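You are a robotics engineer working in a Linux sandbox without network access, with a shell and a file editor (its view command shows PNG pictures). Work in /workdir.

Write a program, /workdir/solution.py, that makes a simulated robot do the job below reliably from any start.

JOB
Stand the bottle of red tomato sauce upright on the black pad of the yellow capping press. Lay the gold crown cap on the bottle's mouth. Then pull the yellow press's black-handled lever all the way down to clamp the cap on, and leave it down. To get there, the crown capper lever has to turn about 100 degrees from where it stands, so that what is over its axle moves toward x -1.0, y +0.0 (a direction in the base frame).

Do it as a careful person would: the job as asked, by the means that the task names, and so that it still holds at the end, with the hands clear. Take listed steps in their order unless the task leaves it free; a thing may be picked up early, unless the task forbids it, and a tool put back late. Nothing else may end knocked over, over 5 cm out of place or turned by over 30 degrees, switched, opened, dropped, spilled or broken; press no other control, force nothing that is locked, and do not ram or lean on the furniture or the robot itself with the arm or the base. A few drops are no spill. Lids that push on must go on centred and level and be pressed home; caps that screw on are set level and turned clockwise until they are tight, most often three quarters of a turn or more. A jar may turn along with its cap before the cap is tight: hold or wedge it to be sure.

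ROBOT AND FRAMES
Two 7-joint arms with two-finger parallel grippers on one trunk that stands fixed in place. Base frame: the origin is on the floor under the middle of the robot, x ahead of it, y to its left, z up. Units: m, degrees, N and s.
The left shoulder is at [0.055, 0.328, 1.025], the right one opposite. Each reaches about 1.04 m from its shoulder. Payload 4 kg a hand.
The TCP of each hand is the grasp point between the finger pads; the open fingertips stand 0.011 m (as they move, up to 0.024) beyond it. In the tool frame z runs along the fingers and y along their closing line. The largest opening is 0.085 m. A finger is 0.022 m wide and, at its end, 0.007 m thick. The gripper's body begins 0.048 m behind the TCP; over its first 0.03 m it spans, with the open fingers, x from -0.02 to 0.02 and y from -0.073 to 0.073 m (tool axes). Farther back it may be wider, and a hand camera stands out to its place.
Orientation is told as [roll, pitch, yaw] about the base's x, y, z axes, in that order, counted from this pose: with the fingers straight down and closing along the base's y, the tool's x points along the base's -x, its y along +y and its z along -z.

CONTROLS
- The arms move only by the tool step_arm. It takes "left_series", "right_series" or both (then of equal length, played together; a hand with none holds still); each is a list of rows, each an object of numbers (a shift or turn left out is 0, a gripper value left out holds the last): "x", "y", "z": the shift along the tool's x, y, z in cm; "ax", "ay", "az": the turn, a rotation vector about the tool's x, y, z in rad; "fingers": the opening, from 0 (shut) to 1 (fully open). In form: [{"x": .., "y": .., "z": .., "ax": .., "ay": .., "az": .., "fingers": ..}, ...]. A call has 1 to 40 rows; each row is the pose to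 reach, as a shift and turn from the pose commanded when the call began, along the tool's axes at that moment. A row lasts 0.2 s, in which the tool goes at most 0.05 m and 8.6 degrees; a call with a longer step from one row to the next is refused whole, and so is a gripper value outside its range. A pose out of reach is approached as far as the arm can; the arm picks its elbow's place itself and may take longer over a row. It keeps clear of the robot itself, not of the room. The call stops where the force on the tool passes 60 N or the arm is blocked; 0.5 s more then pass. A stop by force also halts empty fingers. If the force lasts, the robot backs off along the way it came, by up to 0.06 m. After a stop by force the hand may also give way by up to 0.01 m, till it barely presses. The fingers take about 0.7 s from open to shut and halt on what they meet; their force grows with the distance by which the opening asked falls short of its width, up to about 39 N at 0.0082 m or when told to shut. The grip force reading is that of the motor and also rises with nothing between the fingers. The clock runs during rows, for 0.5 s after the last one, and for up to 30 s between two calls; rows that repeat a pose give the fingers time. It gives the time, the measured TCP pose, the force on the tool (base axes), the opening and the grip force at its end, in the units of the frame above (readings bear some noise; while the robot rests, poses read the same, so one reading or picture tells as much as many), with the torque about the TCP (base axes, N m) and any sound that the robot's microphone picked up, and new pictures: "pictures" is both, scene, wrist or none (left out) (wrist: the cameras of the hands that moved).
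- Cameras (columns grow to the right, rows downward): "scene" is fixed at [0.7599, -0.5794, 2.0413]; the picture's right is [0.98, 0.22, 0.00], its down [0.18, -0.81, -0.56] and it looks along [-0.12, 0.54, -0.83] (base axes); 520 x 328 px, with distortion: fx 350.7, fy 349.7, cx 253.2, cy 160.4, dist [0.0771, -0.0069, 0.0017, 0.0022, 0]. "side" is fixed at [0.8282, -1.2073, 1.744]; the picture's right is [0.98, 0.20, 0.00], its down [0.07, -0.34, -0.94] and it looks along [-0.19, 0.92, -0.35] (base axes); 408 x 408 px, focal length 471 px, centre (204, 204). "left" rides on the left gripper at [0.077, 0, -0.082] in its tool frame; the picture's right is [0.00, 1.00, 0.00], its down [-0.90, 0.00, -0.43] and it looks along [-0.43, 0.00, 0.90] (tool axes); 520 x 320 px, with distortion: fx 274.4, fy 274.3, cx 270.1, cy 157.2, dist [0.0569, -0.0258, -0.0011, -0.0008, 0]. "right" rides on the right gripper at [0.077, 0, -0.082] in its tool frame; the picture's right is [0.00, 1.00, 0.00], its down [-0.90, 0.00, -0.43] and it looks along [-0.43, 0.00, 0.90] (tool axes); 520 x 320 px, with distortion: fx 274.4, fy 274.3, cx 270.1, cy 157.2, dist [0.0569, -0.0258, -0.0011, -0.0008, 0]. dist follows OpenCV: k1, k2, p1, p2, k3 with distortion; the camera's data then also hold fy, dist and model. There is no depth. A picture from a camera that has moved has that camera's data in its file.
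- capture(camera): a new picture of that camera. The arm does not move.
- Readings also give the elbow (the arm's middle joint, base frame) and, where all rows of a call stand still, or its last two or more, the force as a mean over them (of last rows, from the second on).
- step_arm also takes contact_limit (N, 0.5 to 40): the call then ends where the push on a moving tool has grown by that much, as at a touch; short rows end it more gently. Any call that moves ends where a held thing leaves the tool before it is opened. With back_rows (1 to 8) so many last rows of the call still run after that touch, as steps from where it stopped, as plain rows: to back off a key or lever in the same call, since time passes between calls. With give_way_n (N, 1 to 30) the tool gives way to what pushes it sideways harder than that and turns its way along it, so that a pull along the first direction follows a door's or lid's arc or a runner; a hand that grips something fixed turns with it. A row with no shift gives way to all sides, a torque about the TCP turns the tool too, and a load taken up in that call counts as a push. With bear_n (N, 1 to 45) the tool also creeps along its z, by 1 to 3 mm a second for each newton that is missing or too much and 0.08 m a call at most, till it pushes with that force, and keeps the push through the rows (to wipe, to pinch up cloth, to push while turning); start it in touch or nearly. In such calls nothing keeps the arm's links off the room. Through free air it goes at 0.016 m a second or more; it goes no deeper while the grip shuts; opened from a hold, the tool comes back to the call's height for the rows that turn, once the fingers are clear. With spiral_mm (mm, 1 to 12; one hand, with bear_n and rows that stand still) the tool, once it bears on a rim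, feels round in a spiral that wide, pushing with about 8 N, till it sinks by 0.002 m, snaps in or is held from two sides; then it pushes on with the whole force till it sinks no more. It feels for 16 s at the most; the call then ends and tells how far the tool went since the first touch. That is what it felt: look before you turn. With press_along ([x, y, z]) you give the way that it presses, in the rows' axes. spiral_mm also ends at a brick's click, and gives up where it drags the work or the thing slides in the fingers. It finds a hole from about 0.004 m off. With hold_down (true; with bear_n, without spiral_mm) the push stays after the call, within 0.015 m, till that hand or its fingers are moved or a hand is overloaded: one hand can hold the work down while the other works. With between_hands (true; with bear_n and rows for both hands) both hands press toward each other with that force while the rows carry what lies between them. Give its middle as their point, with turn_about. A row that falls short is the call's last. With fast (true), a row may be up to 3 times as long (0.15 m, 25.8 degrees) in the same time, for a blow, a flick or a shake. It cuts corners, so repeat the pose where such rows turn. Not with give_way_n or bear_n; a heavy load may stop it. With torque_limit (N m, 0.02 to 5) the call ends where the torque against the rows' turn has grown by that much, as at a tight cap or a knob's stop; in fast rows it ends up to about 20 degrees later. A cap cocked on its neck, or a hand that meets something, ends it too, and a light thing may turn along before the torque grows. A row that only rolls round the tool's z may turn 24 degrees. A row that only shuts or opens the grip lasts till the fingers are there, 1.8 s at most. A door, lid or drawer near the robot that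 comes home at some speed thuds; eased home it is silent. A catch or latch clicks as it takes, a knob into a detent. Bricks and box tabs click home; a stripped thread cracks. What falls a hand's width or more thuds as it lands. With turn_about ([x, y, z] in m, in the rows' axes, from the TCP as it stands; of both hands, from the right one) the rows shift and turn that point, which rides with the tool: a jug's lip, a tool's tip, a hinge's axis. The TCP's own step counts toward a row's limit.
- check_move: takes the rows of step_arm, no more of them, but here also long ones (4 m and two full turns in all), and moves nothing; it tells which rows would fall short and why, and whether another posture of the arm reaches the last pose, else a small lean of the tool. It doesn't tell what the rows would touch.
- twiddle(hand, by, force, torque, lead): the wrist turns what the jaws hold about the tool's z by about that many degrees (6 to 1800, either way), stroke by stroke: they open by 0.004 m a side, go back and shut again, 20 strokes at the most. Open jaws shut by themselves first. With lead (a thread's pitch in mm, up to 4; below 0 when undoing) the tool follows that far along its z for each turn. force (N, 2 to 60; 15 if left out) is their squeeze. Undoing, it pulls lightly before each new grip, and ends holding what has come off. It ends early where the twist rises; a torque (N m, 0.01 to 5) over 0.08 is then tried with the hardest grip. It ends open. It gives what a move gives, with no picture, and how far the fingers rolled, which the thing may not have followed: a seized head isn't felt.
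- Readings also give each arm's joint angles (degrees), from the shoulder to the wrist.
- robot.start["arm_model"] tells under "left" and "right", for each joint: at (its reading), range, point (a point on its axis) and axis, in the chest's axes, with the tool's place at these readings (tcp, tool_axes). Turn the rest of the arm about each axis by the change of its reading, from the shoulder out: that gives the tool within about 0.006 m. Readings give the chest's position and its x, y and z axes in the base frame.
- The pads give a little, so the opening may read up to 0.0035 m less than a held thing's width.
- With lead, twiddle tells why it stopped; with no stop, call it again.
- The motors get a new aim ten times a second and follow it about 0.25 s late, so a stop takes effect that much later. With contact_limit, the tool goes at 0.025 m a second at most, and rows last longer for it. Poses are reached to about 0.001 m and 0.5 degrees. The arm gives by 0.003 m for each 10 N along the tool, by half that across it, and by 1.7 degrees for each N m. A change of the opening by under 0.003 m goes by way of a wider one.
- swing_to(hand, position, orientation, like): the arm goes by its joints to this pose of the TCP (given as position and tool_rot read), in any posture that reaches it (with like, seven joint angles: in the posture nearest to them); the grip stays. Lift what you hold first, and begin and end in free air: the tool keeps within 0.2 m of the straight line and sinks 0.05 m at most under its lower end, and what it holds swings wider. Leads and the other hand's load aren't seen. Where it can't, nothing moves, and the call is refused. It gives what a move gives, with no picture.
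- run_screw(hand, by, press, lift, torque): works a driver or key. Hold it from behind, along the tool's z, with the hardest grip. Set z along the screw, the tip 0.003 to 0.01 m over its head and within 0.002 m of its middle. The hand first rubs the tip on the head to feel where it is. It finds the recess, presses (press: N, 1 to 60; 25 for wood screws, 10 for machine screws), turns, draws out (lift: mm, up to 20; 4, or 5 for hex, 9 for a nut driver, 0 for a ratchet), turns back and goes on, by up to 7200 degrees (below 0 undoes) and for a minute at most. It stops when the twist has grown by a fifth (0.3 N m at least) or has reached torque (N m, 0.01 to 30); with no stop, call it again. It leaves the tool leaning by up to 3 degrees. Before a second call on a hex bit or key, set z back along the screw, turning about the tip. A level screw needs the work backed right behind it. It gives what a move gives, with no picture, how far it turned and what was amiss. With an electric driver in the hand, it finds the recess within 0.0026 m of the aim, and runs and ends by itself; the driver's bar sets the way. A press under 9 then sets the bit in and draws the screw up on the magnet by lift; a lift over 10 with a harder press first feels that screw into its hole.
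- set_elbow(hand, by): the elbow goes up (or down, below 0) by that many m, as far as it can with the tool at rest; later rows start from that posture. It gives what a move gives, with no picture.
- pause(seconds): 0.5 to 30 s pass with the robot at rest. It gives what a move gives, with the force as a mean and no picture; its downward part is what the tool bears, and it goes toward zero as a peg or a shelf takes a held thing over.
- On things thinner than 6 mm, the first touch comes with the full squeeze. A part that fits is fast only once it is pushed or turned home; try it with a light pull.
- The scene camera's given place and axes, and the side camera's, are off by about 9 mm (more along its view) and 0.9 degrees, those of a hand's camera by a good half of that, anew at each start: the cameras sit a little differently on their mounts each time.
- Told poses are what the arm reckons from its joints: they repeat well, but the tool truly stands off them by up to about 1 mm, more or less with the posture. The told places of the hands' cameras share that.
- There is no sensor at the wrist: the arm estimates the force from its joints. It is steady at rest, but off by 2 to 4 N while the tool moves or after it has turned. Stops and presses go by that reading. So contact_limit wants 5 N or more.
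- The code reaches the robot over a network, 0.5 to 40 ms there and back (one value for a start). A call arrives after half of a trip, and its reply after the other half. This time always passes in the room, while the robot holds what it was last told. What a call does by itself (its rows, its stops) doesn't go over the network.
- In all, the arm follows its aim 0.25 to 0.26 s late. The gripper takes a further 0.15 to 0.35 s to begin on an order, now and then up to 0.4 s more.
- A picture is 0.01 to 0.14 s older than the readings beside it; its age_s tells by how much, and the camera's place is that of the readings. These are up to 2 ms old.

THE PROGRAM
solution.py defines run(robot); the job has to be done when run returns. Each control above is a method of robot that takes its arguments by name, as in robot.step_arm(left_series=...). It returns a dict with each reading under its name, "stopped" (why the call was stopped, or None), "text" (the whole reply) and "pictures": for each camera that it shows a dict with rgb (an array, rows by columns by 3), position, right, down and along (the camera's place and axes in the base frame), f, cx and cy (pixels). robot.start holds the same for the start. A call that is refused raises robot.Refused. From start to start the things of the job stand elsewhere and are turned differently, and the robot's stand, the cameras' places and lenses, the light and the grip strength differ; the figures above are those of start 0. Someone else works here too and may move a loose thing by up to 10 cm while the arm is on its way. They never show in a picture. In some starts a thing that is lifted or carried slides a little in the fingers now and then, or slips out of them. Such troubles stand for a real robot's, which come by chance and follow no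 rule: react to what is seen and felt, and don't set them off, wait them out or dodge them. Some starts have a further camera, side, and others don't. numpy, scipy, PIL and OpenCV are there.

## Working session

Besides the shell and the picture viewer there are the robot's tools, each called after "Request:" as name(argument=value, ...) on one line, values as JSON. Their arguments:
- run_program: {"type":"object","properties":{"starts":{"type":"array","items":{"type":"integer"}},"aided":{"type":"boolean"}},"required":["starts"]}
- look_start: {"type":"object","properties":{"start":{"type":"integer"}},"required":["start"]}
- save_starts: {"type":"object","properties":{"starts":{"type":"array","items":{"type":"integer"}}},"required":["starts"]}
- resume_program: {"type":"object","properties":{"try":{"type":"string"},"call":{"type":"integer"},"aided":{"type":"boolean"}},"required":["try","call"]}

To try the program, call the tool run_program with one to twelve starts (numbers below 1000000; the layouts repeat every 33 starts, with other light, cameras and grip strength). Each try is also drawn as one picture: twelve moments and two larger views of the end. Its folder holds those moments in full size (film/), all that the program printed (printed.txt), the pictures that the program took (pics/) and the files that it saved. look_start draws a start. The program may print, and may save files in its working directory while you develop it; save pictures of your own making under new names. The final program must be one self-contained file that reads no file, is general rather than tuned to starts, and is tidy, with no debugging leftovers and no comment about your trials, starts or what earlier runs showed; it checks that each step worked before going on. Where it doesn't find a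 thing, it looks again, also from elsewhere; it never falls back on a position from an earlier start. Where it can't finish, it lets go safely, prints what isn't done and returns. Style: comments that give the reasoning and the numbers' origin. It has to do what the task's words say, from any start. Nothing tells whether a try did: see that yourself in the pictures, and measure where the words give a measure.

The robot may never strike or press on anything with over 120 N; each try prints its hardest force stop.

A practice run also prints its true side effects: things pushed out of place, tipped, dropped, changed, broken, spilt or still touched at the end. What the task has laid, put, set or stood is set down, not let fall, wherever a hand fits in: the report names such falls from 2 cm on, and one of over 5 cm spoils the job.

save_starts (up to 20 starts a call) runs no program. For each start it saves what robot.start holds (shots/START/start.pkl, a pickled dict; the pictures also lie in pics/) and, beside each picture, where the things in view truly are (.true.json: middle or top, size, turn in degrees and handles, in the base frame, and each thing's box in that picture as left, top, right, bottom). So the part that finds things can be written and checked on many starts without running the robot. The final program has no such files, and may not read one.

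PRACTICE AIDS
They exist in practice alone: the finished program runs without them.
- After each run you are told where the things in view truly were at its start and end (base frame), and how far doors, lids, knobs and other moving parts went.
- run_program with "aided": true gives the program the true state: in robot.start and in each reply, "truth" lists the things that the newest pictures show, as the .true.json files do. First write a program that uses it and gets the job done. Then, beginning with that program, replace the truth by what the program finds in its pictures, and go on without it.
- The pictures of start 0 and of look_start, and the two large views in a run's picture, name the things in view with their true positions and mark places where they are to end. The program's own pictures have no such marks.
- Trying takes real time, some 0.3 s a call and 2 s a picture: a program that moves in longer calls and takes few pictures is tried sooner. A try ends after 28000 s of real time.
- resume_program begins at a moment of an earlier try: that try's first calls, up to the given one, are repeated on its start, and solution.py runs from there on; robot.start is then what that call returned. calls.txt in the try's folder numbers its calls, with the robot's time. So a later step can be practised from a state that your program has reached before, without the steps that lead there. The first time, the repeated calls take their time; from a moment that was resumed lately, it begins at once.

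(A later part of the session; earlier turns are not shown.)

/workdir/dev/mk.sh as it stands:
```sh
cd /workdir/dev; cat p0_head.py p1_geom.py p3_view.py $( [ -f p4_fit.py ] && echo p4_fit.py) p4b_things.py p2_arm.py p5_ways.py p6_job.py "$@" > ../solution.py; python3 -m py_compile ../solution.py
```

View /workdir/chk3035.png

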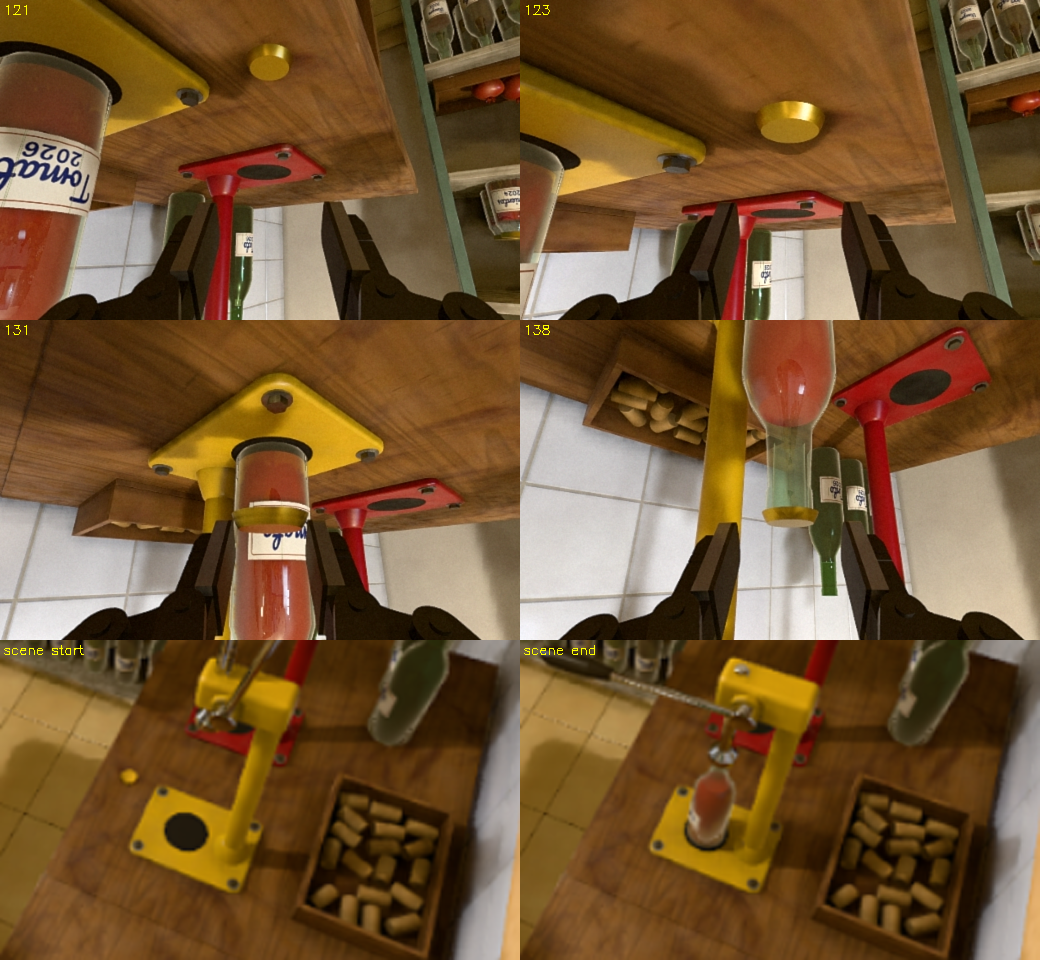

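View /workdir/chk3008.png

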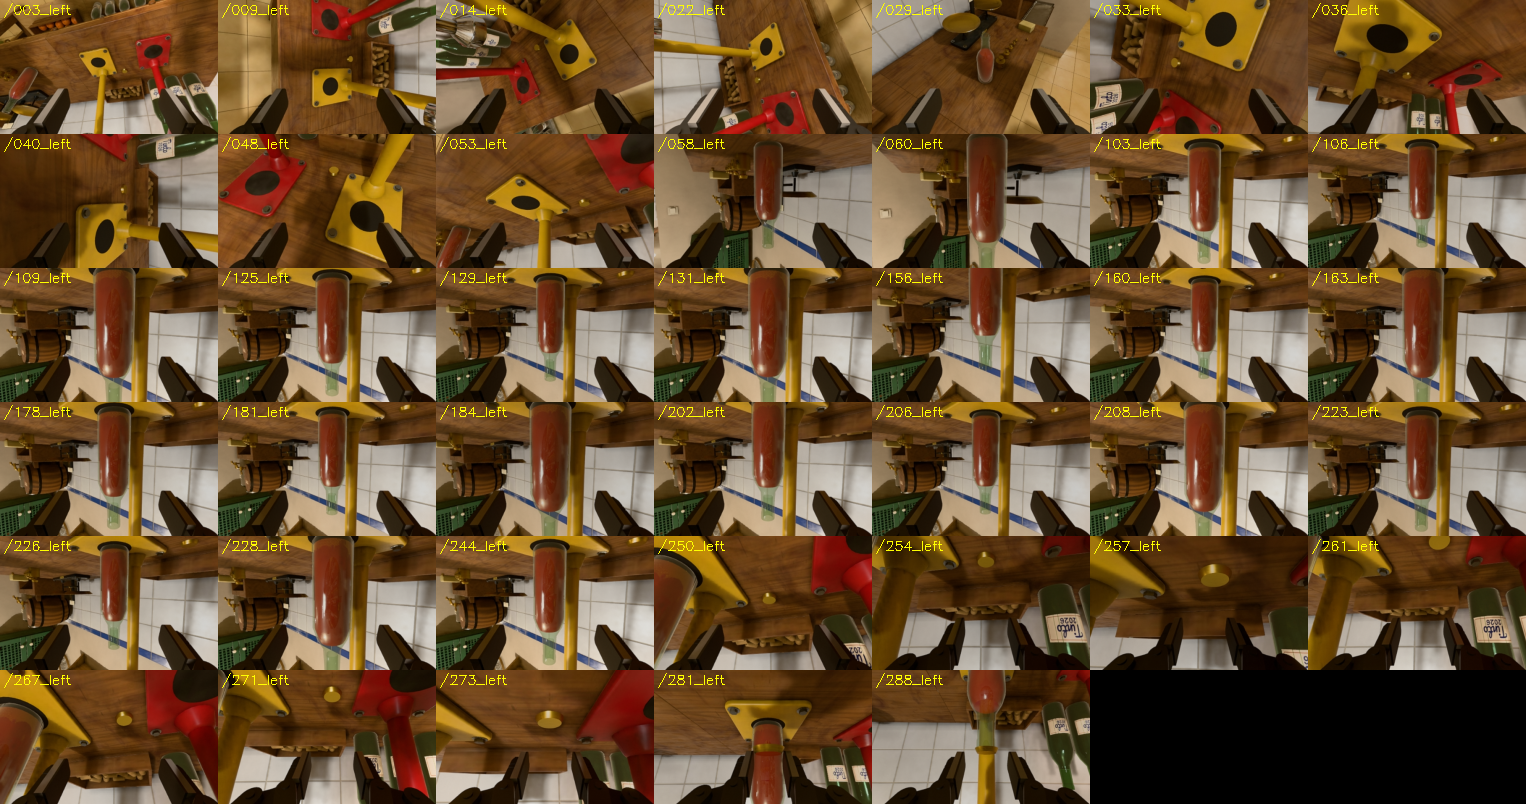

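```bash
cd /workdir/dev; sed -n 272,300p p6_job.py; cat dev_log.py dev_run.py; grep -n "def find_bottle" -A42 p4b_things.py; grep -n "def fit_bottle" -A45 p4b_things.py
```

```text
    def approach(self, arm, stations, place, measure, blocks):
        """Close in on a thing from the first station to the last, and measure it anew at each
        before that, for it may be moved meanwhile.  Gives how far it is from `place` (base
        axes); or None, after backing out, if the way doesn't suit where it is now."""
        shift = np.zeros(3)
        for k in range(len(stations) - 1):
            seen = measure(arm.look(), place + shift @ self.bench.R)
            if seen is not None and np.linalg.norm(seen - place) < 0.012:
                new = self.bench.R @ (seen - place)
                ahead = [(p + new, R) for p, R in stations[k + 1:]]
                if arm.hand_gap(ahead, blocks, arm.opening) > 0 and arm.go(ahead[0], step=0.012):
                    shift = new
                    continue
            arm.go(*[(p + shift, R) for p, R in stations[k::-1]])
            return None
        return shift

    # ---- step 1: the bottle
    def stand_bottle(self):
        """Till the bottle is seen on the pad's middle.  The press clamps one that is up to
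        0.005 m off, so later tries settle for less than the first."""
        measured = False
        for attempt in range(8):
            if self.bottle is None:
                self.search_bottle()
            elif measured and np.linalg.norm(self.bottle - ON_PAD) < 0.0022 + 0.0003 * attempt:
                return
            place, blocks = self.bottle, self.room(bottle=False)

# ---- development logging
import pickle,time,traceback,sys
np.set_printoptions(precision=4,suppress=True,linewidth=170)
SW=open('swings.txt','w')
class Logged:
    def __init__(s,robot):
        s.r=robot;s.start=robot.start;s.Refused=robot.Refused;s.truth={t['name']:t for t in robot.start.get('truth',[])};s.pics=[];s.job=None;s.t=0;s.n=0;s.fresh={}
    def __getattr__(s,name):
        f=getattr(s.r,name)
        def g(**k):
            st=[fr.name for fr in traceback.extract_stack()[:-1]];tag='/'.join(n for n in st if n not in('run','_run_module_as_main','_run_code','w','rf','gr','<module>','main','play','go','g','<lambda>','<genexpr>'))
            s.n+=1
            try: r=f(**k)
            except s.Refused as e:
                print('   REFUSED',name,tag,str(e)[:200]);SW.write('REFUSED %s\n'%k);raise
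            t0=s.t;s.t=r.get('time_s',s.t)
            if name=='swing_to':
                dq=np.array(r[k['hand']+'_joint angles'])-k['like']
                SW.write('#%d t=%.1f dt=%.1f %s like %s dq %s pos %s\n'%(s.n,s.t,s.t-t0,k['hand'],np.round(k['like'],1),dq.round(1),np.round(k['position'],3)));SW.flush()
                if np.abs(dq).max()>12: print('   OTHER POSTURE #%d'%s.n,tag,np.round(k['like']),dq.round())
            if r.get('stopped'): (det if 'as much as was asked' in r['stopped'] else lambda *a:(print(*a),det(*a)))('   STOP #%d t=%.0f'%(s.n,s.t),tag,r['stopped'][:110],[r[a+'_contact_force'] for a in('left','right') if a+'_series' in k])
            snd=[l for l in r.get('text','').split('\n') if 'sound' in l.lower() or 'heard' in l.lower()]
            if snd: det('   SOUND #%d'%s.n,tag,snd)
            if name=='capture':
                s.fresh={t['name']:t for t in r.get('truth',[])};s.truth.update(s.fresh)
                arm=[a for a in s.job.arms if a.name==k['camera']]
                s.pics.append(dict(tag=tag,n=s.n,cam=k['camera'],pic=r['pictures'][k['camera']],truth=dict(s.fresh),pose=arm[0].pose if arm else None,q=arm[0].q if arm else None,width=arm[0].width if arm else None,mount=arm[0].mount if arm else None,bench=tuple(s.job.bench.pose_xy) if s.job.bench else None))
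            return r
        return g
    def dump(s):
        pickle.dump(dict(start=s.start,pics=s.pics),open('pics.pkl','wb'))

# ---- dev: vision-only run that logs errors against truth
import io
DET=open('detail.txt','w')
def det(*a): print(*a,file=DET,flush=True)
def TBench():
    q=LOG.truth.get('capper bottle stand');return q and Bench(q['top'][0],q['top'][1],q['yaw']+90)
def terr(name,place,dz):
    t=LOG.fresh.get(name);B=TBench()
    if t is None or B is None: return 'notruth'
    p=B.to_bench(t['centre'])-dz*UP
    return ('true %s tilt %s'%((p*1e3).round(0),t.get('tilt')))+('' if place is None else ' err %s'%((place-p)*1e3).round(1))
def wrapm(cls,name,show):
    f=getattr(cls,name)
    def w(self,*a,**k):
        t=time.process_time();r=f(self,*a,**k)
        det('#%d t=%.0f %s %s (%.1fs)'%(LOG.n,LOG.t,name,show(self,r,*a),time.process_time()-t));return r
    setattr(cls,name,w)
def wrapf(name,show):
    f=globals()[name]
    def w(*a,**k):
        r=f(*a,**k);det('      ',name,show(r,*a));return r
    globals()[name]=w
wrapf('fit_bottle',lambda r,*a:'%.2f'%r[0]);wrapf('fit_cap',lambda r,*a:'%.2f %s %s'%(r[0],(r[1]*1e3).round(1),'F' if a[3] else ''));wrapf('spot_bottle',lambda r,*a:'%.2f %s'%(r[0],(r[1]*1e3).round(0)))
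wrapf('cap_spots',lambda r,*a:' '.join('%.2f%s'%(m,(p[:2]*1e3).round(0)) for m,p in r));wrapf('press_edges',lambda r,*a:None if r is None else len(r))
wrapm(Job,'measure_bottle',lambda s,r,*a:'%s %s'%(None if r is None else (r*1e3).round(1),terr('sauce bottle',r,0.11)))
wrapm(Job,'measure_cap',lambda s,r,*a:'%s %s %s'%(None if r is None else (r*1e3).round(1),'FLIP' if s.flipped else '',terr('crown cap',r,0.003)))
wrapm(Job,'search_bottle',lambda s,r:terr('sauce bottle',s.bottle,0.11))
_cal=Job.calibrate
def cal(s,a):
    n=len(a.sightings),LOG.n;r=_cal(s,a)
    if n[1]!=LOG.n: det('#%d t=%.0f calibrate %s %s %s n=%d wine %s'%(LOG.n,LOG.t,a.name,r,TBench() and ((s.bench.pose_xy-TBench().pose_xy)*(1e3,1e3,1)).round(1),len(a.sightings),(s.wine[0][[0,1,3,4]]*1e3).round()))
    return r
Job.calibrate=cal
wrapm(Job,'begin_work',lambda s,r,*a:r and (r[0].name,int(r[1])))
for n in('carry_bottle','slide_cap','turn_cap_over','put_cap_on','right_cap','pull_lever','press_lever','rise','look_at'):
    if n!='rise': wrapm(Job,n,lambda s,r,*a:'')
wrapm(Job,'approach',lambda s,r,*a:None if r is None else (r*1e3).round(1))
wrapm(Job,'carry_cap',lambda s,r,*a:'%s w=%.4f'%(r,a[0].width))
_an=Push.angle
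def an(s,pose):
    a=_an(s,pose)
    if a>96: det('   pressed to %.1f'%a)
    return a
Push.angle=an
_rf=Arm.rest_force
def rf(self):
    f=_rf(self);det('       force',f,self.width);return f
Arm.rest_force=rf
_gr=Arm.grip
def gr(self,o):
    _gr(self,o)
    if o==0: det('       grip',self.width)
Arm.grip=gr
_run=run;_Job=Job
class Job(_Job):
    def __init__(s,r): LOG.job=s;super().__init__(r)
def run(robot):
    global LOG
    LOG=Logged(robot)
    try: _run(LOG);print('calls',LOG.n,'cpu %.0f'%time.process_time())
    except Exception: print(traceback.format_exc()[-700:])
    finally: LOG.dump()
_pl=Arm.play
def pl(self,poses,*a,**k):
    ok=_pl(self,poses,*a,**k)
    if not ok and not self.stopped: print('   MISS #%d'%LOG.n,'short' if self.short else '',((self.pose[0]-poses[-1][0])*1e3).round(),[fr.name for fr in traceback.extract_stack()[-4:-1]])
    return ok
Arm.play=pl
wrapf('finger_edges',lambda r,*a:r and len(r[1]))
wrapf('find_bottle',lambda r,*a:'%s %s'%(None if r is None else (r*1e3).round(1),terr('sauce bottle',r,0.11)))
wrapf('fit_press',lambda r,*a:np.degrees(r[2]).round(2) if r[2].any() else '')
102:def find_bottle(view, bench, near):
103-    """The bottle's foot, or None: about there, or wherever it has been moved.  The place itself
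104-    gets a try of its own, for with the fingers in the picture a wide search can stray."""
105-    tries = [(near, 0.0), (near, 0.04), (spot_bottle(view, bench)[1], 0.04)]
106-    match, foot = max((fit_bottle(view, bench, *where) for where in tries), key=lambda fit: fit[0])
107-    return foot if match > BOTTLE_FITS else None
108-
109-
110-def pull_to_edges(view, points, normals, inside, outside, reach, spread):
111-    """The shift that lays points (base frame) on the picture's edges, held back by how far
112-    it is expected to go along each axis; and the share of the points that then fit."""
113-    pixels = view.project(points)
114-    distance, clear = edges_near(view, pixels, normals, inside, outside, reach)
115-    if clear.sum() < 10:
116-        return np.zeros(3), 0.0
117-
118-    def errors(shift):
119-        return (((view.project(points + shift) - pixels) * normals).sum(1) - distance)[clear]
120-
121-    def costs(shift):       # an edge counts less and less as it lies over 0.7 pixels off
122-        e = errors(shift) / 0.7
123-        return np.r_[0.7 * np.sign(e) * np.sqrt(np.log1p(e * e)), shift / spread]
124-
125-    shift = least_squares(costs, np.zeros(3), x_scale=0.001).x
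126-    return shift, (np.abs(errors(shift)) < 1.0).sum() / max(view.shows(pixels, 6).sum(), 0.5 * len(points))
127-
128-
129-def cap_edges(view, places, flipped):
130-    """The cap's visible edges at these places (base frame), with their normals in the picture:
131-    the upper rim, the near half of the lower one and the two sloping sides.  Upside down, it
132-    is a mere disc, for its skirt then mirrors the bench."""
133-    sides = [np.linspace((0, side * CAP_R, 0), (0, side * CAP_TOP_R, CAP_H), 6) for side in (-1, 1)]
134-    curves = ([ring(CAP_R, CAP_H)] if flipped
135-              else [ring(CAP_TOP_R, CAP_H, 32), near_side(CAP_R, 0.0, 40, 19)] + sides)
136-    points = [places[:, None] + curve @ facing(view, places) for curve in curves]
137-    tangents = np.concatenate([unit(np.gradient(view.project(p), axis=1) + 1e-9) for p in points], 1)
138-    return np.concatenate(points, 1), tangents[..., ::-1] * (1, -1)
139-
140-
141-def cap_face(view, places, flipped):
142-    """Points on the part of the cap that is gold: the skirt's near side, or else the disc.
143-    The upright cap's top mirrors whatever is behind it."""
144-    face = ring(0.012, CAP_H, 16) if flipped else near_side(0.0143, CAP_H / 2, 24, 9)
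80:def fit_bottle(view, bench, near, doubt):
81-    """(match of outline and colours, foot in the bench frame) for the best place up to `doubt`
82-    nearer or farther.  For low views only: seen from above, the glass mirrors too much."""
83-    sauce = np.vstack([ring(r, z) for r, z in SAUCE_PROFILE])
84-    foot = bench.to_base(near)
85-    nearer, aside = np.arange(-doubt, doubt + 0.001, 0.004), np.arange(-0.016, 0.017, 0.001)
86-    shifts = lattice(nearer, aside, 0.0) @ facing(view, foot)
87-    points, normals = outline(view, foot + sauce, 4.0)
88-    pixels = view.project(points + shifts[:, None])
89-    step = view.read(view.tint, pixels + 2.5 * normals) - view.read(view.tint, pixels - 2.5 * normals)
90-    foot = foot + shifts[np.argmax((np.clip(step, 0, 0.1) * view.shows(pixels)).mean(1))]
91-    inside, outside = ramp(view.tint, -0.02, -0.07), ramp(view.tint, -0.07, -0.02)
92-    for reach in (3, 2, 1.5):
93-        foot[2] = BENCH_Z + standing(bench.to_bench(foot))[2]
94-        points, normals = outline(view, foot + sauce, 2.0)
95-        shift, fitting = pull_to_edges(view, points, normals, inside, outside, reach, (0.01, 0.01, 0.0005))
96-        foot = foot + shift
97-    # The corker's red column gives as good an outline, but its colours match by 0.3 at most.
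98-    colours = bottle_match(view, foot[None])[0]
99-    return (fitting + colours) / 2 if colours > 0.37 else 0.0, standing(bench.to_bench(foot))
100-
101-
102-def find_bottle(view, bench, near):
103-    """The bottle's foot, or None: about there, or wherever it has been moved.  The place itself
104-    gets a try of its own, for with the fingers in the picture a wide search can stray."""
105-    tries = [(near, 0.0), (near, 0.04), (spot_bottle(view, bench)[1], 0.04)]
106-    match, foot = max((fit_bottle(view, bench, *where) for where in tries), key=lambda fit: fit[0])
107-    return foot if match > BOTTLE_FITS else None
108-
109-
110-def pull_to_edges(view, points, normals, inside, outside, reach, spread):
111-    """The shift that lays points (base frame) on the picture's edges, held back by how far
112-    it is expected to go along each axis; and the share of the points that then fit."""
113-    pixels = view.project(points)
114-    distance, clear = edges_near(view, pixels, normals, inside, outside, reach)
115-    if clear.sum() < 10:
116-        return np.zeros(3), 0.0
117-
118-    def errors(shift):
119-        return (((view.project(points + shift) - pixels) * normals).sum(1) - distance)[clear]
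120-
121-    def costs(shift):       # an edge counts less and less as it lies over 0.7 pixels off
122-        e = errors(shift) / 0.7
123-        return np.r_[0.7 * np.sign(e) * np.sqrt(np.log1p(e * e)), shift / spread]
124-
125-    shift = least_squares(costs, np.zeros(3), x_scale=0.001).x
```

```bash
cd /workdir/dev; sh mk.sh dev_log.py dev_run.py
```

```text
(no output)
```

Request:
run_program(starts=[3008,3024,3025,3013,3033], aided=true)

```text
start 3008: the program ran to its end; ended at 495 s after 301 calls; force stops 0; side effects: none; picture: runs/066_start3008/film.png
truly, at the start (base frame, m): sauce bottle middle [0.761, -0.257, 0.97], turned 28.0 degrees; capper bottle stand top [0.786, 0.11, 0.87], turned -90.0 degrees; crown cap middle [0.893, 0.221, 0.863], turned -53.0 degrees; first sauce bottle mouth top [0.761, -0.257, 1.08], turned 28.0 degrees; crown capper lever middle [0.84, 0.066, 1.407], turned to 0.0 degrees (shut 0.0, open 105.0); brass weight middle [0.736, -0.35, 0.891], turned -90.0 degrees; brass weight middle [0.736, -0.42, 0.883], turned -90.0 degrees
truly, at the end (base frame, m): sauce bottle middle [0.788, 0.108, 0.98], turned 30.0 degrees; capper bottle stand top [0.786, 0.11, 0.87], turned -90.0 degrees; crown cap middle [-29.1, 38.0, -99.997], turned -53.0 degrees; first sauce bottle mouth top [0.788, 0.108, 1.09], turned 30.0 degrees; crown capper lever middle [0.649, 0.066, 1.247], turned to 103.2 degrees (shut 0.0, open 105.0); brass weight middle [0.736, -0.35, 0.891], turned -90.0 degrees; brass weight middle [0.736, -0.42, 0.883], turned -90.0 degrees
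truly, parts that move: crown capper lever turns from 0 (shut) to 105 (open) degrees: 0 at the start, 0 to 103.3 on the way, 103.2 at the end; crown capper ram slides from 0 (shut) to 88 (open) mm: 0 at the start, 0 to 86.5 on the way, 86.5 at the end; bottle corker ram slides from 0 (shut) to 100 (open) mm: 0 at the start, 0 to 0 on the way, 0 at the end; bottling bench cork drawer slides from 0 (shut) to 234 (open) mm: 0 at the start, 0 to 0 on the way, 0 at the end; bottling bench cap drawer slides from 0 (shut) to 234 (open) mm: 0 at the start, 0 to 0 on the way, 0 at the end; bottle corker lever turns from 0 (shut) to 105 (open) degrees: 0 at the start, 0 to 0 on the way, 0 at the end; left balance pan slides from 0 (shut) to 20 (open) mm: 0 at the start, 0 to 0 on the way, 0 at the end; bottling bench label drawer slides from 0 (shut) to 234 (open) mm: 0 at the start, 0 to 0 on the way, 0 at the end
   OTHER POSTURE #257 lay_cap/fetch_cap/begin_work/begin/swing/swing [-152.  -77.  -75.   55.   34.  -37.  -24.] [ -1.  14. -33.   0.   6.  11.  29.]
calls 301 cpu 33

start 3024: the program ran to its end; ended at 339 s after 191 calls; force stops 0; side effects: none; picture: runs/066_start3024/film.png
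truly, at the start (base frame, m): sauce bottle middle [0.762, -0.198, 0.97], turned 5.0 degrees; capper bottle stand top [0.81, -0.089, 0.87], turned -135.0 degrees; crown cap middle [0.9, 0.176, 0.863], turned 68.0 degrees; first sauce bottle mouth top [0.762, -0.198, 1.08], turned 5.0 degrees; crown capper lever middle [0.817, -0.158, 1.407], turned to 0.0 degrees (shut 0.0, open 105.0); brass weight middle [0.45, -0.379, 0.891], turned -135.0 degrees; brass weight middle [0.4, -0.429, 0.883], turned -135.0 degrees; brass weight middle [0.361, -0.467, 0.878], turned -135.0 degrees; brass weight middle [0.33, -0.499, 0.874], turned -135.0 degrees; brass weight middle [0.301, -0.528, 0.871], turned -135.0 degrees; left balance pan middle [0.581, -0.602, 0.966], slid to 0.0 (shut 0.0, open 0.02); bottling bench label drawer middle [0.369, -0.496, 0.752], slid to 0.0 (shut 0.0, open 0.234); balance beam middle [0.493, -0.691, 0.934], turned to 0.0 degrees (shut 0.0, open 8.0); soap block middle [0.188, -0.626, 0.879], turned -55.0 degrees
truly, at the end (base frame, m): sauce bottle middle [0.812, -0.091, 0.98], turned 20.0 degrees; capper bottle stand top [0.81, -0.089, 0.87], turned -135.0 degrees; crown cap middle [6.47, 47.836, -99.997], turned 73.0 degrees; first sauce bottle mouth top [0.812, -0.091, 1.09], turned 20.0 degrees; crown capper lever middle [0.683, -0.024, 1.247], turned to 103.2 degrees (shut 0.0, open 105.0); brass weight middle [0.45, -0.379, 0.891], turned -135.0 degrees; brass weight middle [0.4, -0.429, 0.883], turned -135.0 degrees; brass weight middle [0.361, -0.467, 0.878], turned -135.0 degrees; brass weight middle [0.33, -0.499, 0.874], turned -135.0 degrees; brass weight middle [0.301, -0.528, 0.871], turned -135.0 degrees; left balance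 pan middle [0.581, -0.602, 0.966], slid to 0.0 (shut 0.0, open 0.02); bottling bench label drawer middle [0.369, -0.496, 0.752], slid to 0.0 (shut 0.0, open 0.234); balance beam middle [0.493, -0.691, 0.934], turned to 0.0 degrees (shut 0.0, open 8.0); soap block middle [0.188, -0.626, 0.879], turned -55.0 degrees
truly, parts that move: crown capper lever turns from 0 (shut) to 105 (open) degrees: 0 at the start, 0 to 103.3 on the way, 103.2 at the end; left balance pan slides from 0 (shut) to 20 (open) mm: 0 at the start, 0 to 0 on the way, 0 at the end; bottling bench label drawer slides from 0 (shut) to 234 (open) mm: 0 at the start, 0 to 0 on the way, 0 at the end; balance beam turns from 0 (shut) to 8 (open) degrees: 0 at the start, 0 to 0 on the way, 0 at the end; crown capper ram slides from 0 (shut) to 88 (open) mm: 0 at the start, 0 to 86.5 on the way, 86.5 at the end; bottle corker ram slides from 0 (shut) to 100 (open) mm: 0 at the start, 0 to 0 on the way, 0 at the end; bottling bench cap drawer slides from 0 (shut) to 234 (open) mm: 0 at the start, 0 to 0 on the way, 0 at the end; bottle corker lever turns from 0 (shut) to 105 (open) degrees: 0 at the start, 0 to 0 on the way, 0 at the end
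   OTHER POSTURE #16 find_press/cal/calibrate/begin/swing/swing [ 72.  81. 139.  82. -95.  83.   6.] [ 13. -22. -34.   1.  34. -33.  -6.]
   OTHER POSTURE #160 pull_lever/begin_work/begin/swing/swing [139. -70.  57.  80. 121.  20. 127.] [-109.   99.    4.    0.  -80.  -88.  -35.]
   OTHER POSTURE #163 pull_lever/begin_work/begin/swing/swing [111. -45.  58.  80. 101.  -3. 117.] [-17.  25.  27.   0. -27. -36.  -8.]
calls 191 cpu 15

start 3025: the program ran to its end; ended at 516 s after 315 calls; force stops 0; side effects: none; picture: runs/066_start3025/film.png
truly, at the start (base frame, m): sauce bottle middle [0.632, -0.193, 0.97], turned 99.0 degrees; capper bottle stand top [0.736, 0.16, 0.87], turned -90.0 degrees; crown cap middle [0.934, 0.392, 0.863], turned 179.0 degrees; first sauce bottle mouth top [0.632, -0.193, 1.08], turned 99.0 degrees; crown capper lever middle [0.79, 0.116, 1.407], turned to 0.0 degrees (shut 0.0, open 105.0); brass weight middle [0.686, -0.3, 0.891], turned -90.0 degrees; brass weight middle [0.686, -0.37, 0.883], turned -90.0 degrees; brass weight middle [0.686, -0.425, 0.878], turned -90.0 degrees; crown capper ram middle [0.736, 0.16, 1.243], slid to 0.0 (shut 0.0, open 0.088); brass weight middle [0.686, -0.47, 0.874], turned -90.0 degrees; brass weight middle [0.686, -0.51, 0.871], turned -90.0 degrees
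truly, at the end (base frame, m): sauce bottle middle [0.736, 0.16, 0.98], turned 134.0 degrees; capper bottle stand top [0.736, 0.16, 0.87], turned -90.0 degrees; crown cap middle [0.738, 0.159, 1.093], turned 130.0 degrees; first sauce bottle mouth top [0.736, 0.16, 1.09], turned 134.0 degrees; crown capper lever middle [0.79, 0.116, 1.407], turned to 0.0 degrees (shut 0.0, open 105.0); brass weight middle [0.686, -0.3, 0.891], turned -90.0 degrees; brass weight middle [0.686, -0.37, 0.883], turned -90.0 degrees; brass weight middle [0.686, -0.425, 0.878], turned -90.0 degrees; crown capper ram middle [0.736, 0.16, 1.243], slid to 0.0 (shut 0.0, open 0.088); brass weight middle [0.686, -0.47, 0.874], turned -90.0 degrees; brass weight middle [0.636, -0.55, 0.868], turned -90.0 degrees; brass weight middle [0.686, -0.51, 0.871], turned -90.0 degrees
truly, parts that move: crown capper lever turns from 0 (shut) to 105 (open) degrees: 0 at the start, 0 to 0 on the way, 0 at the end; crown capper ram slides from 0 (shut) to 88 (open) mm: 0 at the start, 0 to 0 on the way, 0 at the end; bottle corker ram slides from 0 (shut) to 100 (open) mm: 0 at the start, 0 to 0 on the way, 0 at the end; bottle corker lever turns from 0 (shut) to 105 (open) degrees: 0 at the start, 0 to 0 on the way, 0 at the end; bottling bench cap drawer slides from 0 (shut) to 234 (open) mm: 0 at the start, 0 to 0 on the way, 0 at the end; bottling bench cork drawer slides from 0 (shut) to 234 (open) mm: 0 at the start, 0 to 0 on the way, 0 at the end; bottling bench label drawer slides from 0 (shut) to 234 (open) mm: 0 at the start, 0 to 0 on the way, 0 at the end; left balance pan slides from 0 (shut) to 20 (open) mm: 0 at the start, 0 to 0 on the way, 0 at the end
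   REFUSED swing_to lay_cap/search_cap/search/look_at/begin_work/begin/swing/swing it found no way there; nothing moved
   REFUSED swing_to lay_cap/search_cap/search/look_at/begin_work/begin/swing/swing it found no way there; nothing moved
   OTHER POSTURE #311 lay_cap/search_cap/search/park/swing/swing [ -8.  40. -92.  64. -75.   1. -57.] [  2. -10.  21.   0. -21.  13.   4.]
Not done: lay the cap on its mouth; pull the lever down (the cap is not to be found on the bench).
calls 315 cpu 40

start 3013: the program ran to its end; ended at 350 s after 201 calls; force stops 0; side effects: none; picture: runs/066_start3013/film.png
truly, at the start (base frame, m): sauce bottle middle [0.898, -0.237, 0.97], turned -32.0 degrees; capper bottle stand top [0.736, 0.16, 0.87], turned -90.0 degrees; crown cap middle [0.642, 0.232, 0.863], turned -5.0 degrees; first sauce bottle mouth top [0.898, -0.237, 1.08], turned -32.0 degrees; crown capper lever middle [0.79, 0.116, 1.407], turned to 0.0 degrees (shut 0.0, open 105.0); brass weight middle [0.686, -0.3, 0.891], turned -90.0 degrees; brass weight middle [0.686, -0.37, 0.883], turned -90.0 degrees; brass weight middle [0.686, -0.425, 0.878], turned -90.0 degrees; crown capper ram middle [0.736, 0.16, 1.243], slid to 0.0 (shut 0.0, open 0.088); brass weight middle [0.686, -0.47, 0.874], turned -90.0 degrees; brass weight middle [0.686, -0.51, 0.871], turned -90.0 degrees
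truly, at the end (base frame, m): sauce bottle middle [0.733, 0.162, 0.98], turned 27.0 degrees; capper bottle stand top [0.736, 0.16, 0.87], turned -90.0 degrees; crown cap middle [-29.15, 38.05, -99.997], turned -10.0 degrees; first sauce bottle mouth top [0.733, 0.162, 1.09], turned 27.0 degrees; crown capper lever middle [0.599, 0.116, 1.247], turned to 103.2 degrees (shut 0.0, open 105.0); brass weight middle [0.686, -0.3, 0.891], turned -90.0 degrees; brass weight middle [0.686, -0.37, 0.883], turned -90.0 degrees; crown capper ram middle [0.736, 0.16, 1.156], slid to 0.0865 (shut 0.0, open 0.088); brass weight middle [0.686, -0.425, 0.878], turned -90.0 degrees; brass weight middle [0.686, -0.47, 0.874], turned -90.0 degrees; brass weight middle [0.636, -0.55, 0.868], turned -90.0 degrees; brass weight middle [0.686, -0.51, 0.871], turned -90.0 degrees
truly, parts that move: crown capper lever turns from 0 (shut) to 105 (open) degrees: 0 at the start, 0 to 103.3 on the way, 103.2 at the end; crown capper ram slides from 0 (shut) to 88 (open) mm: 0 at the start, 0 to 86.5 on the way, 86.5 at the end; bottle corker ram slides from 0 (shut) to 100 (open) mm: 0 at the start, 0 to 0 on the way, 0 at the end; bottle corker lever turns from 0 (shut) to 105 (open) degrees: 0 at the start, 0 to 0 on the way, 0 at the end; bottling bench cap drawer slides from 0 (shut) to 234 (open) mm: 0 at the start, 0 to 0 on the way, 0 at the end; left balance pan slides from 0 (shut) to 20 (open) mm: 0 at the start, 0 to 0 on the way, 0 at the end; bottling bench label drawer slides from 0 (shut) to 234 (open) mm: 0 at the start, 0 to 0 on the way, 0 at the end; balance beam turns from 0 (shut) to 8 (open) degrees: 0 at the start, 0 to 0 on the way, 0 at the end
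   OTHER POSTURE #167 pull_lever/begin_work/begin/swing/swing [   3.   52. -106.   74.  131.   50.  110.] [ -2. -17.  27.  -0.  -9. -18. -20.]
   OTHER POSTURE #168 pull_lever/begin_work/begin/swing/swing [   0.   54. -103.   72.  138.   34.  106.] [ -1. -13.  21.  -0.   3. -12. -26.]
   OTHER POSTURE #170 pull_lever/begin_work/begin/swing/swing [  -3.   61. -119.   62.  129.   39.  -50.] [ -3. -25.  53.  -0.  -4. -31. -48.]
   OTHER POSTURE #174 pull_lever/begin_work/begin/swing/swing [-11.  49. -91.  55. 142.  34. -84.] [  1.  -8.  20.   0.  -3.  -7. -16.]
calls 201 cpu 17

start 3033: the program ran to its end; ended at 355 s after 215 calls; force stops 0; side effects: none; picture: runs/066_start3033/film.png
truly, at the start (base frame, m): sauce bottle middle [0.89, -0.354, 0.97], turned -45.0 degrees; capper bottle stand top [0.846, -0.054, 0.87], turned -135.0 degrees; crown cap middle [0.943, 0.013, 0.863], turned -171.0 degrees; first sauce bottle mouth top [0.89, -0.354, 1.08], turned -45.0 degrees; crown capper lever middle [0.852, -0.123, 1.407], turned to 0.0 degrees (shut 0.0, open 105.0); brass weight middle [0.436, -0.393, 0.883], turned -135.0 degrees; brass weight middle [0.485, -0.344, 0.891], turned -135.0 degrees; brass weight middle [0.397, -0.432, 0.878], turned -135.0 degrees; brass weight middle [0.365, -0.464, 0.874], turned -135.0 degrees; brass weight middle [0.337, -0.492, 0.871], turned -135.0 degrees; brass weight middle [0.273, -0.485, 0.868], turned -135.0 degrees; left balance pan middle [0.616, -0.566, 0.966], slid to 0.0 (shut 0.0, open 0.02); soap block middle [0.223, -0.591, 0.879], turned -55.0 degrees; bottling bench label drawer middle [0.404, -0.46, 0.752], slid to 0.0 (shut 0.0, open 0.234); balance beam middle [0.528,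 -0.655, 0.934], turned to 0.0 degrees (shut 0.0, open 8.0); right balance pan middle [0.439, -0.743, 0.966], slid to 0.0 (shut 0.0, open 0.02)
truly, at the end (base frame, m): sauce bottle middle [0.845, -0.054, 0.98], turned -45.0 degrees; capper bottle stand top [0.846, -0.054, 0.87], turned -135.0 degrees; crown cap middle [6.505, 47.871, -99.997], turned -169.0 degrees; first sauce bottle mouth top [0.845, -0.054, 1.09], turned -45.0 degrees; crown capper lever middle [0.718, 0.012, 1.247], turned to 103.2 degrees (shut 0.0, open 105.0); brass weight middle [0.436, -0.393, 0.883], turned -135.0 degrees; brass weight middle [0.485, -0.344, 0.891], turned -135.0 degrees; brass weight middle [0.397, -0.432, 0.878], turned -135.0 degrees; brass weight middle [0.365, -0.464, 0.874], turned -135.0 degrees; brass weight middle [0.337, -0.492, 0.871], turned -135.0 degrees; brass weight middle [0.273, -0.485, 0.868], turned -135.0 degrees; left balance pan middle [0.616, -0.566, 0.966], slid to 0.0 (shut 0.0, open 0.02); soap block middle [0.223, -0.591, 0.879], turned -55.0 degrees; bottling bench label drawer middle [0.404, -0.46, 0.752], slid to 0.0 (shut 0.0, open 0.234); balance beam middle [0.528, -0.655, 0.934], turned to 0.0 degrees (shut 0.0, open 8.0); right balance pan middle [0.439, -0.743, 0.966], slid to 0.0 (shut 0.0, open 0.02)
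truly, parts that move: crown capper lever turns from 0 (shut) to 105 (open) degrees: 0 at the start, 0 to 103.3 on the way, 103.2 at the end; left balance pan slides from 0 (shut) to 20 (open) mm: 0 at the start, 0 to 0 on the way, 0 at the end; bottling bench label drawer slides from 0 (shut) to 234 (open) mm: 0 at the start, 0 to 0 on the way, 0 at the end; balance beam turns from 0 (shut) to 8 (open) degrees: 0 at the start, 0 to 0 on the way, 0 at the end; right balance pan slides from 0 (shut) to 20 (open) mm: 0 at the start, 0 to 0 on the way, 0 at the end; crown capper ram slides from 0 (shut) to 88 (open) mm: 0 at the start, 0 to 86.5 on the way, 86.5 at the end; bottle corker ram slides from 0 (shut) to 100 (open) mm: 0 at the start, 0 to 0 on the way, 0 at the end; bottle corker lever turns from 0 (shut) to 105 (open) degrees: 0 at the start, 0 to 0 on the way, 0 at the end
   REFUSED swing_to lay_cap/slide_cap/begin_work/cal/calibrate/begin/swing/swing it found no way there; nothing moved
   REFUSED swing_to lay_cap/slide_cap/begin_work/cal/calibrate/begin/swing/swing it found no way there; nothing moved
   OTHER POSTURE #203 press_lever/begin_work/begin/swing/park/swing/swing [ 99.   2.  54. 116. 127.  96. 139.] [-12.  -0. -13.  -0.  -0.   1.   0.]
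calls 215 cpu 20
```

```bash
cd /workdir/dev; cp old/clean_v11.py ../solution.py; cd ../runs; echo == 3008; grep -E "measure_bottle|calibrate|carry_bottle|approach|STOP|grip|fit_press" 066_start3008/detail.txt | cut -c1-150 | head -70
```

```text
== 3008
       fit_press 
       fit_press 
       fit_press 
       fit_press 
#18 t=30 calibrate left True [-0.2  0.8 -0. ] n=4 wine [250. 355.  10. 105.]
       fit_press 
       fit_press 
#46 t=82 calibrate left True [-0.2  0.9 -0.1] n=8 wine [248. 355.   8. 105.]
#50 t=89 measure_bottle [ -24.1 -367.9    0. ] true [ -25. -367.   -0.] tilt 0 err [ 0.9 -0.9  0. ] (0.2s)
#52 t=91 measure_bottle [ -24.7 -367.5    0. ] true [ -25. -367.   -0.] tilt 0 err [ 0.3 -0.5  0. ] (0.2s)
#53 t=93 approach [-1.9  3.3  0. ] (0.4s)
       grip 0.06
   STOP #58 t=100 stand_bottle/carry_bottle/set_down/shift/pl stopped in row 4 (left hand): the force on the tool changed by as much as was asked; the
   STOP #59 t=101 stand_bottle/carry_bottle/set_down/shift/pl stopped in row 3 (left hand): the force on the tool changed by as much as was asked; the
   STOP #87 t=134 stand_bottle/carry_bottle/set_down/shift/pl stopped in row 12 (left hand): the force on the tool changed by as much as was asked; th
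   STOP #88 t=135 stand_bottle/carry_bottle/set_down/shift/pl stopped in row 3 (left hand): the force on the tool changed by as much as was asked; the
#91 t=139 measure_bottle [-1.6  2.  10. ] true [ 3. -2. 10.] tilt 0 err [-4.6  4.   0. ] (0.2s)
#91 t=139 carry_bottle  (0.4s)
#94 t=142 measure_bottle [ 2.8 -1.8 10. ] true [ 3. -2. 10.] tilt 0 err [-0.2  0.2  0. ] (0.2s)
#96 t=144 measure_bottle [ 1.4 -0.9 10. ] true [ 3. -2. 10.] tilt 0 err [-1.6  1.1  0. ] (0.3s)
#97 t=147 approach [ 3.  -2.9  0. ] (0.6s)
       grip 0.06
   STOP #106 t=157 stand_bottle/carry_bottle/set_down/shift/pl stopped in row 5 (left hand): the force on the tool changed by as much as was asked; th
   STOP #107 t=158 stand_bottle/carry_bottle/set_down/shift/pl stopped in row 2 (left hand): the force on the tool changed by as much as was asked; th
#110 t=162 measure_bottle [ 2.4 -2.4 10. ] true [ 2. -2. 10.] tilt 0 err [ 0.4 -0.4  0. ] (0.2s)
#110 t=162 carry_bottle  (0.3s)
#113 t=165 measure_bottle [ 2.1 -1.9 10. ] true [ 2. -2. 10.] tilt 0 err [0.1 0.1 0. ] (0.2s)
#115 t=167 measure_bottle [-0.2  0.5 10. ] true [ 2. -2. 10.] tilt 0 err [-2.2  2.5  0. ] (0.2s)
#116 t=169 approach [-2.6  2.9  0. ] (0.4s)
       grip 0.06
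   STOP #125 t=180 stand_bottle/carry_bottle/set_down/shift/pl stopped in row 5 (left hand): the force on the tool changed by as much as was asked; th
   STOP #126 t=181 stand_bottle/carry_bottle/set_down/shift/pl stopped in row 2 (left hand): the force on the tool changed by as much as was asked; th
#129 t=184 measure_bottle [ 2.9 -2.9 10. ] true [ 2. -2. 10.] tilt 0 err [ 0.9 -0.9  0. ] (0.2s)
#129 t=184 carry_bottle  (0.3s)
#132 t=187 measure_bottle [ 2.2 -1.9 10. ] true [ 2. -2. 10.] tilt 0 err [0.2 0.1 0. ] (0.2s)
#134 t=189 measure_bottle [ 0.6 -0.  10. ] true [ 2. -2. 10.] tilt 0 err [-1.4  2.   0. ] (0.2s)
#135 t=191 approach [-2.3  2.9  0. ] (0.5s)
       grip 0.06
   STOP #144 t=202 stand_bottle/carry_bottle/set_down/shift/pl stopped in row 5 (left hand): the force on the tool changed by as much as was asked; th
   STOP #145 t=203 stand_bottle/carry_bottle/set_down/shift/pl stopped in row 1 (left hand): the force on the tool changed by as much as was asked; th
#148 t=207 measure_bottle [ 2.4 -2.4 10. ] true [ 2. -2. 10.] tilt 0 err [ 0.4 -0.4  0. ] (0.2s)
#148 t=207 carry_bottle  (0.3s)
#162 t=226 approach [ 1.5 -0.6  0. ] (0.2s)
       fit_press 
       fit_press 
#230 t=347 calibrate right True [-2.7 -3.  -1. ] n=4 wine [243. 358.   8. 103.]
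#264 t=413 approach [-3.6  0.2  0. ] (0.1s)
       grip 0.0296
       grip 0.0296
       grip 0.0
       grip 0.0
   STOP #298 t=487 press_lever/pl stopped in row 26 (left hand): the force on the tool changed by as much as was asked; the commanded pose now l [[-0.
```

```bash
cd /workdir/runs; echo == 3025; grep -vE "force|press_edges|finger_edges|fit_bottle|find_bottle|begin_work|look_at" 066_start3025/detail.txt | awk '/put_cap_on/{f=1} {a[NR]=$0} f&&!s{s=NR} END{for(i=s-14;i<=s+44&&i<=NR;i++)print a[i]}' | cut -c1-170; grep -E "measure_bottle|calibrate" 066_start3025/detail.txt | cut -c1-140; sed -n 141,207p ../dev/p4b_things.py
```

```text
== 3025
       fit_cap 0.60 [144.4 187.8  -0.2] 
       fit_cap 0.23 [137.1 187.4   0.8] F
#137 t=205 measure_cap [144.4 187.8   0. ]  true [145. 187.   0.] tilt 0 err [-0.6  0.8 -0. ] (0.1s)
       fit_cap 0.90 [144.8 188.2   0. ] 
       fit_cap -0.00 [133.9 182.7   0.9] F
#139 t=208 measure_cap [144.8 188.2   0. ]  true [145. 187.   0.] tilt 0 err [-0.2  1.2 -0. ] (0.1s)
#140 t=209 approach [-1.6  0.4  0. ] (0.2s)
#144 t=218 carry_cap True w=0.0311 (0.0s)
#145 t=219 carry_cap True w=0.0311 (0.0s)
       spot_bottle 0.78 [11. -6. 10.]
#148 t=227 carry_cap True w=0.0304 (0.0s)
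       fit_cap 0.65 [  3.7  -1.2 229.5] 
       fit_cap 0.02 [-14.    4.5 228. ] F
#152 t=231 measure_cap [  3.7  -1.2 230. ]  true [  2.  -1. 230.] tilt 0 err [ 1.7 -0.2  0. ] (0.1s)
#153 t=232 put_cap_on  (0.1s)
       cap_spots 
       cap_spots 
       fit_cap 0.40 [  3.1  -0.8 229.5] 
       fit_cap 0.07 [-15.5   2.9 231.3] F
       cap_spots 0.29[126.  36.] 0.21[ 38. -56.]
       fit_cap 0.36 [124.   33.6   0.2] 
       fit_cap 0.17 [128.1  33.7   0.2] F
       fit_cap 0.17 [ 32.2 -54.5  10.5] 
       fit_cap 0.22 [ 28.2 -53.2   9.8] F
#158 t=237 measure_cap None  true [  2.  -1. 230.] tilt 0 (0.3s)
       fit_cap 0.17 [-72.8 111.8  -0.1] 
       fit_cap 0.23 [-63.8 144.5   0.1] F
       cap_spots 0.33[-66.  24.] 0.32[ 26. 568.] 0.31[22. 60.]
       fit_cap 0.23 [-67.1  20.8  11.6] 
       fit_cap 0.22 [-66.2  22.4   8.8] F
       fit_cap 0.25 [23.6 56.5  8.9] 
       fit_cap 0.19 [ 4.7 54.1  9.8] F
#161 t=242 measure_cap None  true [  2.  -1. 230.] tilt 0 (0.3s)
       fit_cap 0.11 [ -75.  -174.7   -0. ] 
       fit_cap 0.15 [ -77.9 -176.2    0.2] F
       cap_spots 0.35[114. -40.] 0.28[ 222. -416.] 0.24[-74.  24.]
       fit_cap 0.53 [106.7 -50.8   0.1] 
       fit_cap 0.08 [105.5 -46.8  -0.1] F
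       fit_cap 0.14 [-68.7  26.5   9.9] 
       fit_cap 0.19 [-72.   20.2  10.9] F
#164 t=247 measure_cap None  true [  2.  -1. 230.] tilt 0 (0.3s)
       fit_cap 0.12 [-72.  383.2  -0.9] 
       fit_cap 0.05 [-68.1 403.8  -0. ] F
       cap_spots 0.21[-14. 284.]
       fit_cap 0.15 [-13.4 282.3  10.8] 
       fit_cap 0.05 [-18.7 277.4  10.1] F
#169 t=256 measure_cap None  true [  2.  -1. 230.] tilt 0 (0.2s)
       fit_cap 0.10 [ -91.2 -461.2    0.1] 
       fit_cap 0.10 [ -91.5 -457.3   -0.2] F
       cap_spots 
#176 t=270 measure_cap None  true [  2.  -1. 230.] tilt 0 (0.1s)
       fit_cap 0.11 [167.2 123.7   0.1] 
       fit_cap 0.17 [176.4 141.6   0.1] F
       cap_spots 0.23[306. 400.] 0.22[126.  16.] 0.21[42. 48.]
       fit_cap 0.17 [304.1 400.9   0.1] 
       fit_cap 0.33 [292.5 390.6   0.2] F
       fit_cap 0.20 [125.8  17.   -1.1] 
       fit_cap 0.15 [127.2  21.4   0.1] F
       fit_cap 0.22 [33.9 47.5  9.4] 
#22 t=40 calibrate left True [ 0.3 -0.7 -0.1] n=4 wine [320. 405.  10. 100.]
#46 t=80 calibrate left True [ 0.2 -0.9 -0.2] n=8 wine [318. 405.   8. 105.]
#50 t=86 measure_bottle [-102.3 -354.     0. ] true [-104. -353.   -0.] tilt 0 err [ 1.7 -1.   0. ] (0.2s)
#52 t=88 measure_bottle [-103.3 -352.1    0. ] true [-104. -353.   -0.] tilt 0 err [0.7 0.9 0. ] (0.2s)
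#88 t=131 measure_bottle [ 4.2 -1.7 10. ] true [ 3. -1. 10.] tilt 0 err [ 1.2 -0.7  0. ] (0.2s)
#92 t=135 measure_bottle [ 4.4 -2.  10. ] true [ 3. -1. 10.] tilt 0 err [ 1.4 -1.   0. ] (0.2s)
#94 t=137 measure_bottle [ 3.3 -1.4 10. ] true [ 3. -1. 10.] tilt 0 err [ 0.3 -0.4  0. ] (0.2s)
#108 t=155 measure_bottle [ 1.  -0.5 10. ] true [ 0.  0. 10.] tilt 0 err [ 1.  -0.5  0. ] (0.2s)
#228 t=365 calibrate right True [-1.   0.4 -0.1] n=4 wine [318. 403.  13. 103.]
def cap_face(view, places, flipped):
    """Points on the part of the cap that is gold: the skirt's near side, or else the disc.
    The upright cap's top mirrors whatever is behind it."""
    face = ring(0.012, CAP_H, 16) if flipped else near_side(0.0143, CAP_H / 2, 24, 9)
    return places[:, None] + face @ facing(view, places)


def cap_doubt(view, places, flipped):
    """What to take off a match.  Shadows and edges on the press's plate fit a cap's outline by
    half, but have yellow all round and no metal's shine.  And what shines is no plain disc."""
    face = view.read(np.log(view.bright + 15), view.project(cap_face(view, places, flipped)))
    paint = view.share(view.yellow, places[:, None] + ring(0.026, 0.0, 12))
    if flipped:
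        return 0.25 * paint + 0.4 * ramp(np.abs(np.diff(face)).max(1), 0.12, 0.3)
    return 0.25 * paint * ramp(face.std(1), 0.25, 0.12)


def cap_match(view, places, flipped, blur):
    """How well the picture's edges fit the cap at these places; 1 at best."""
    def contrast(offset):
        a, b = view.read(colour, pixels + offset), view.read(colour, pixels - offset)
        return np.linalg.norm(a - b, axis=-1)

    colour = cv2.GaussianBlur(np.log(view.rgb + 15), (0, 0), blur)
    points, normals = cap_edges(view, places, flipped)
    pixels = view.project(points)
    edge = contrast(1.3 * blur * normals) - contrast(1.3 * blur * normals[..., ::-1] * (1, -1))
    gold = view.share(view.yellow, cap_face(view, places, flipped))
    return (np.tanh(edge / 0.12) * view.shows(pixels)).mean(1) * (0.5 + 0.5 * gold)


def fit_cap(view, bench, near, flipped):
    """(match, middle of the cap's underside in the bench frame) for the best fit about there."""
    place = bench.to_base(near)
    pixel = np.linalg.norm(place - view.position) / view.focal[0]       # metres
    for reach, step, rises in ((0.014, 0.002, (0.0,)), (0.004, 0.001, np.linspace(-0.002, 0.002, 5))):
        places = np.vstack([around(place + rise * UP, reach, step) for rise in rises])
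        match = cap_match(view, places, flipped, max(0.6 * step / pixel, 0.8))
        place = places[np.argmax(match - 10 * np.abs(places[:, 2] - place[2]))]
    rough, anywhere = place, np.ones_like(view.tint)
    for reach in (2, 1):
        [points], [normals] = cap_edges(view, place[None], flipped)
        shift, _ = pull_to_edges(view, points, normals, anywhere, anywhere, reach, (0.005, 0.005, 0.001))
        place = place + shift
    # Before yellow paint the edges can lead astray, which shows in an unlikely height.
    if abs(bench.to_bench(place)[2] - near[2]) > 0.0035:
        place = rough
    match = cap_match(view, place[None], flipped, 1.0) - cap_doubt(view, place[None], flipped)
    return match[0], bench.to_bench(place)


def cap_spots(view, bench, blocks):
    """(match, place in the bench frame) for the likeliest places on the whole bench.  Gold in
    line with a block is brass or paint, and the yellow plate's bolts look like small caps."""
    grid = bench_grid(0.004)
    places = grid.reshape(-1, 3)
    tried = np.flatnonzero(view.share(view.yellow, cap_face(view, bench.to_base(places), False)) > 0.4)
    tried = tried[block_distance(places[tried] + 0.002 * UP, BOLTS + blocks) > CAP_R - 0.005]
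    tried = tried[in_sight(bench.to_bench(view.position), places[tried] + CAP_H * UP, blocks)]
    if not len(tried):
        return []
    spots = bench.to_base(places[tried])
    blur = 0.002 * view.focal[0] / np.median(np.linalg.norm(spots - view.position, axis=1))
    match = np.zeros(len(places))
    match[tried] = cap_match(view, spots, False, max(blur, 0.8)) - cap_doubt(view, spots, False)
    match = match.reshape(grid.shape[:2])
    return [(match[i, j], grid[i, j]) for i, j in peaks(match, 7, 3) if match[i, j] > 0.2]
```

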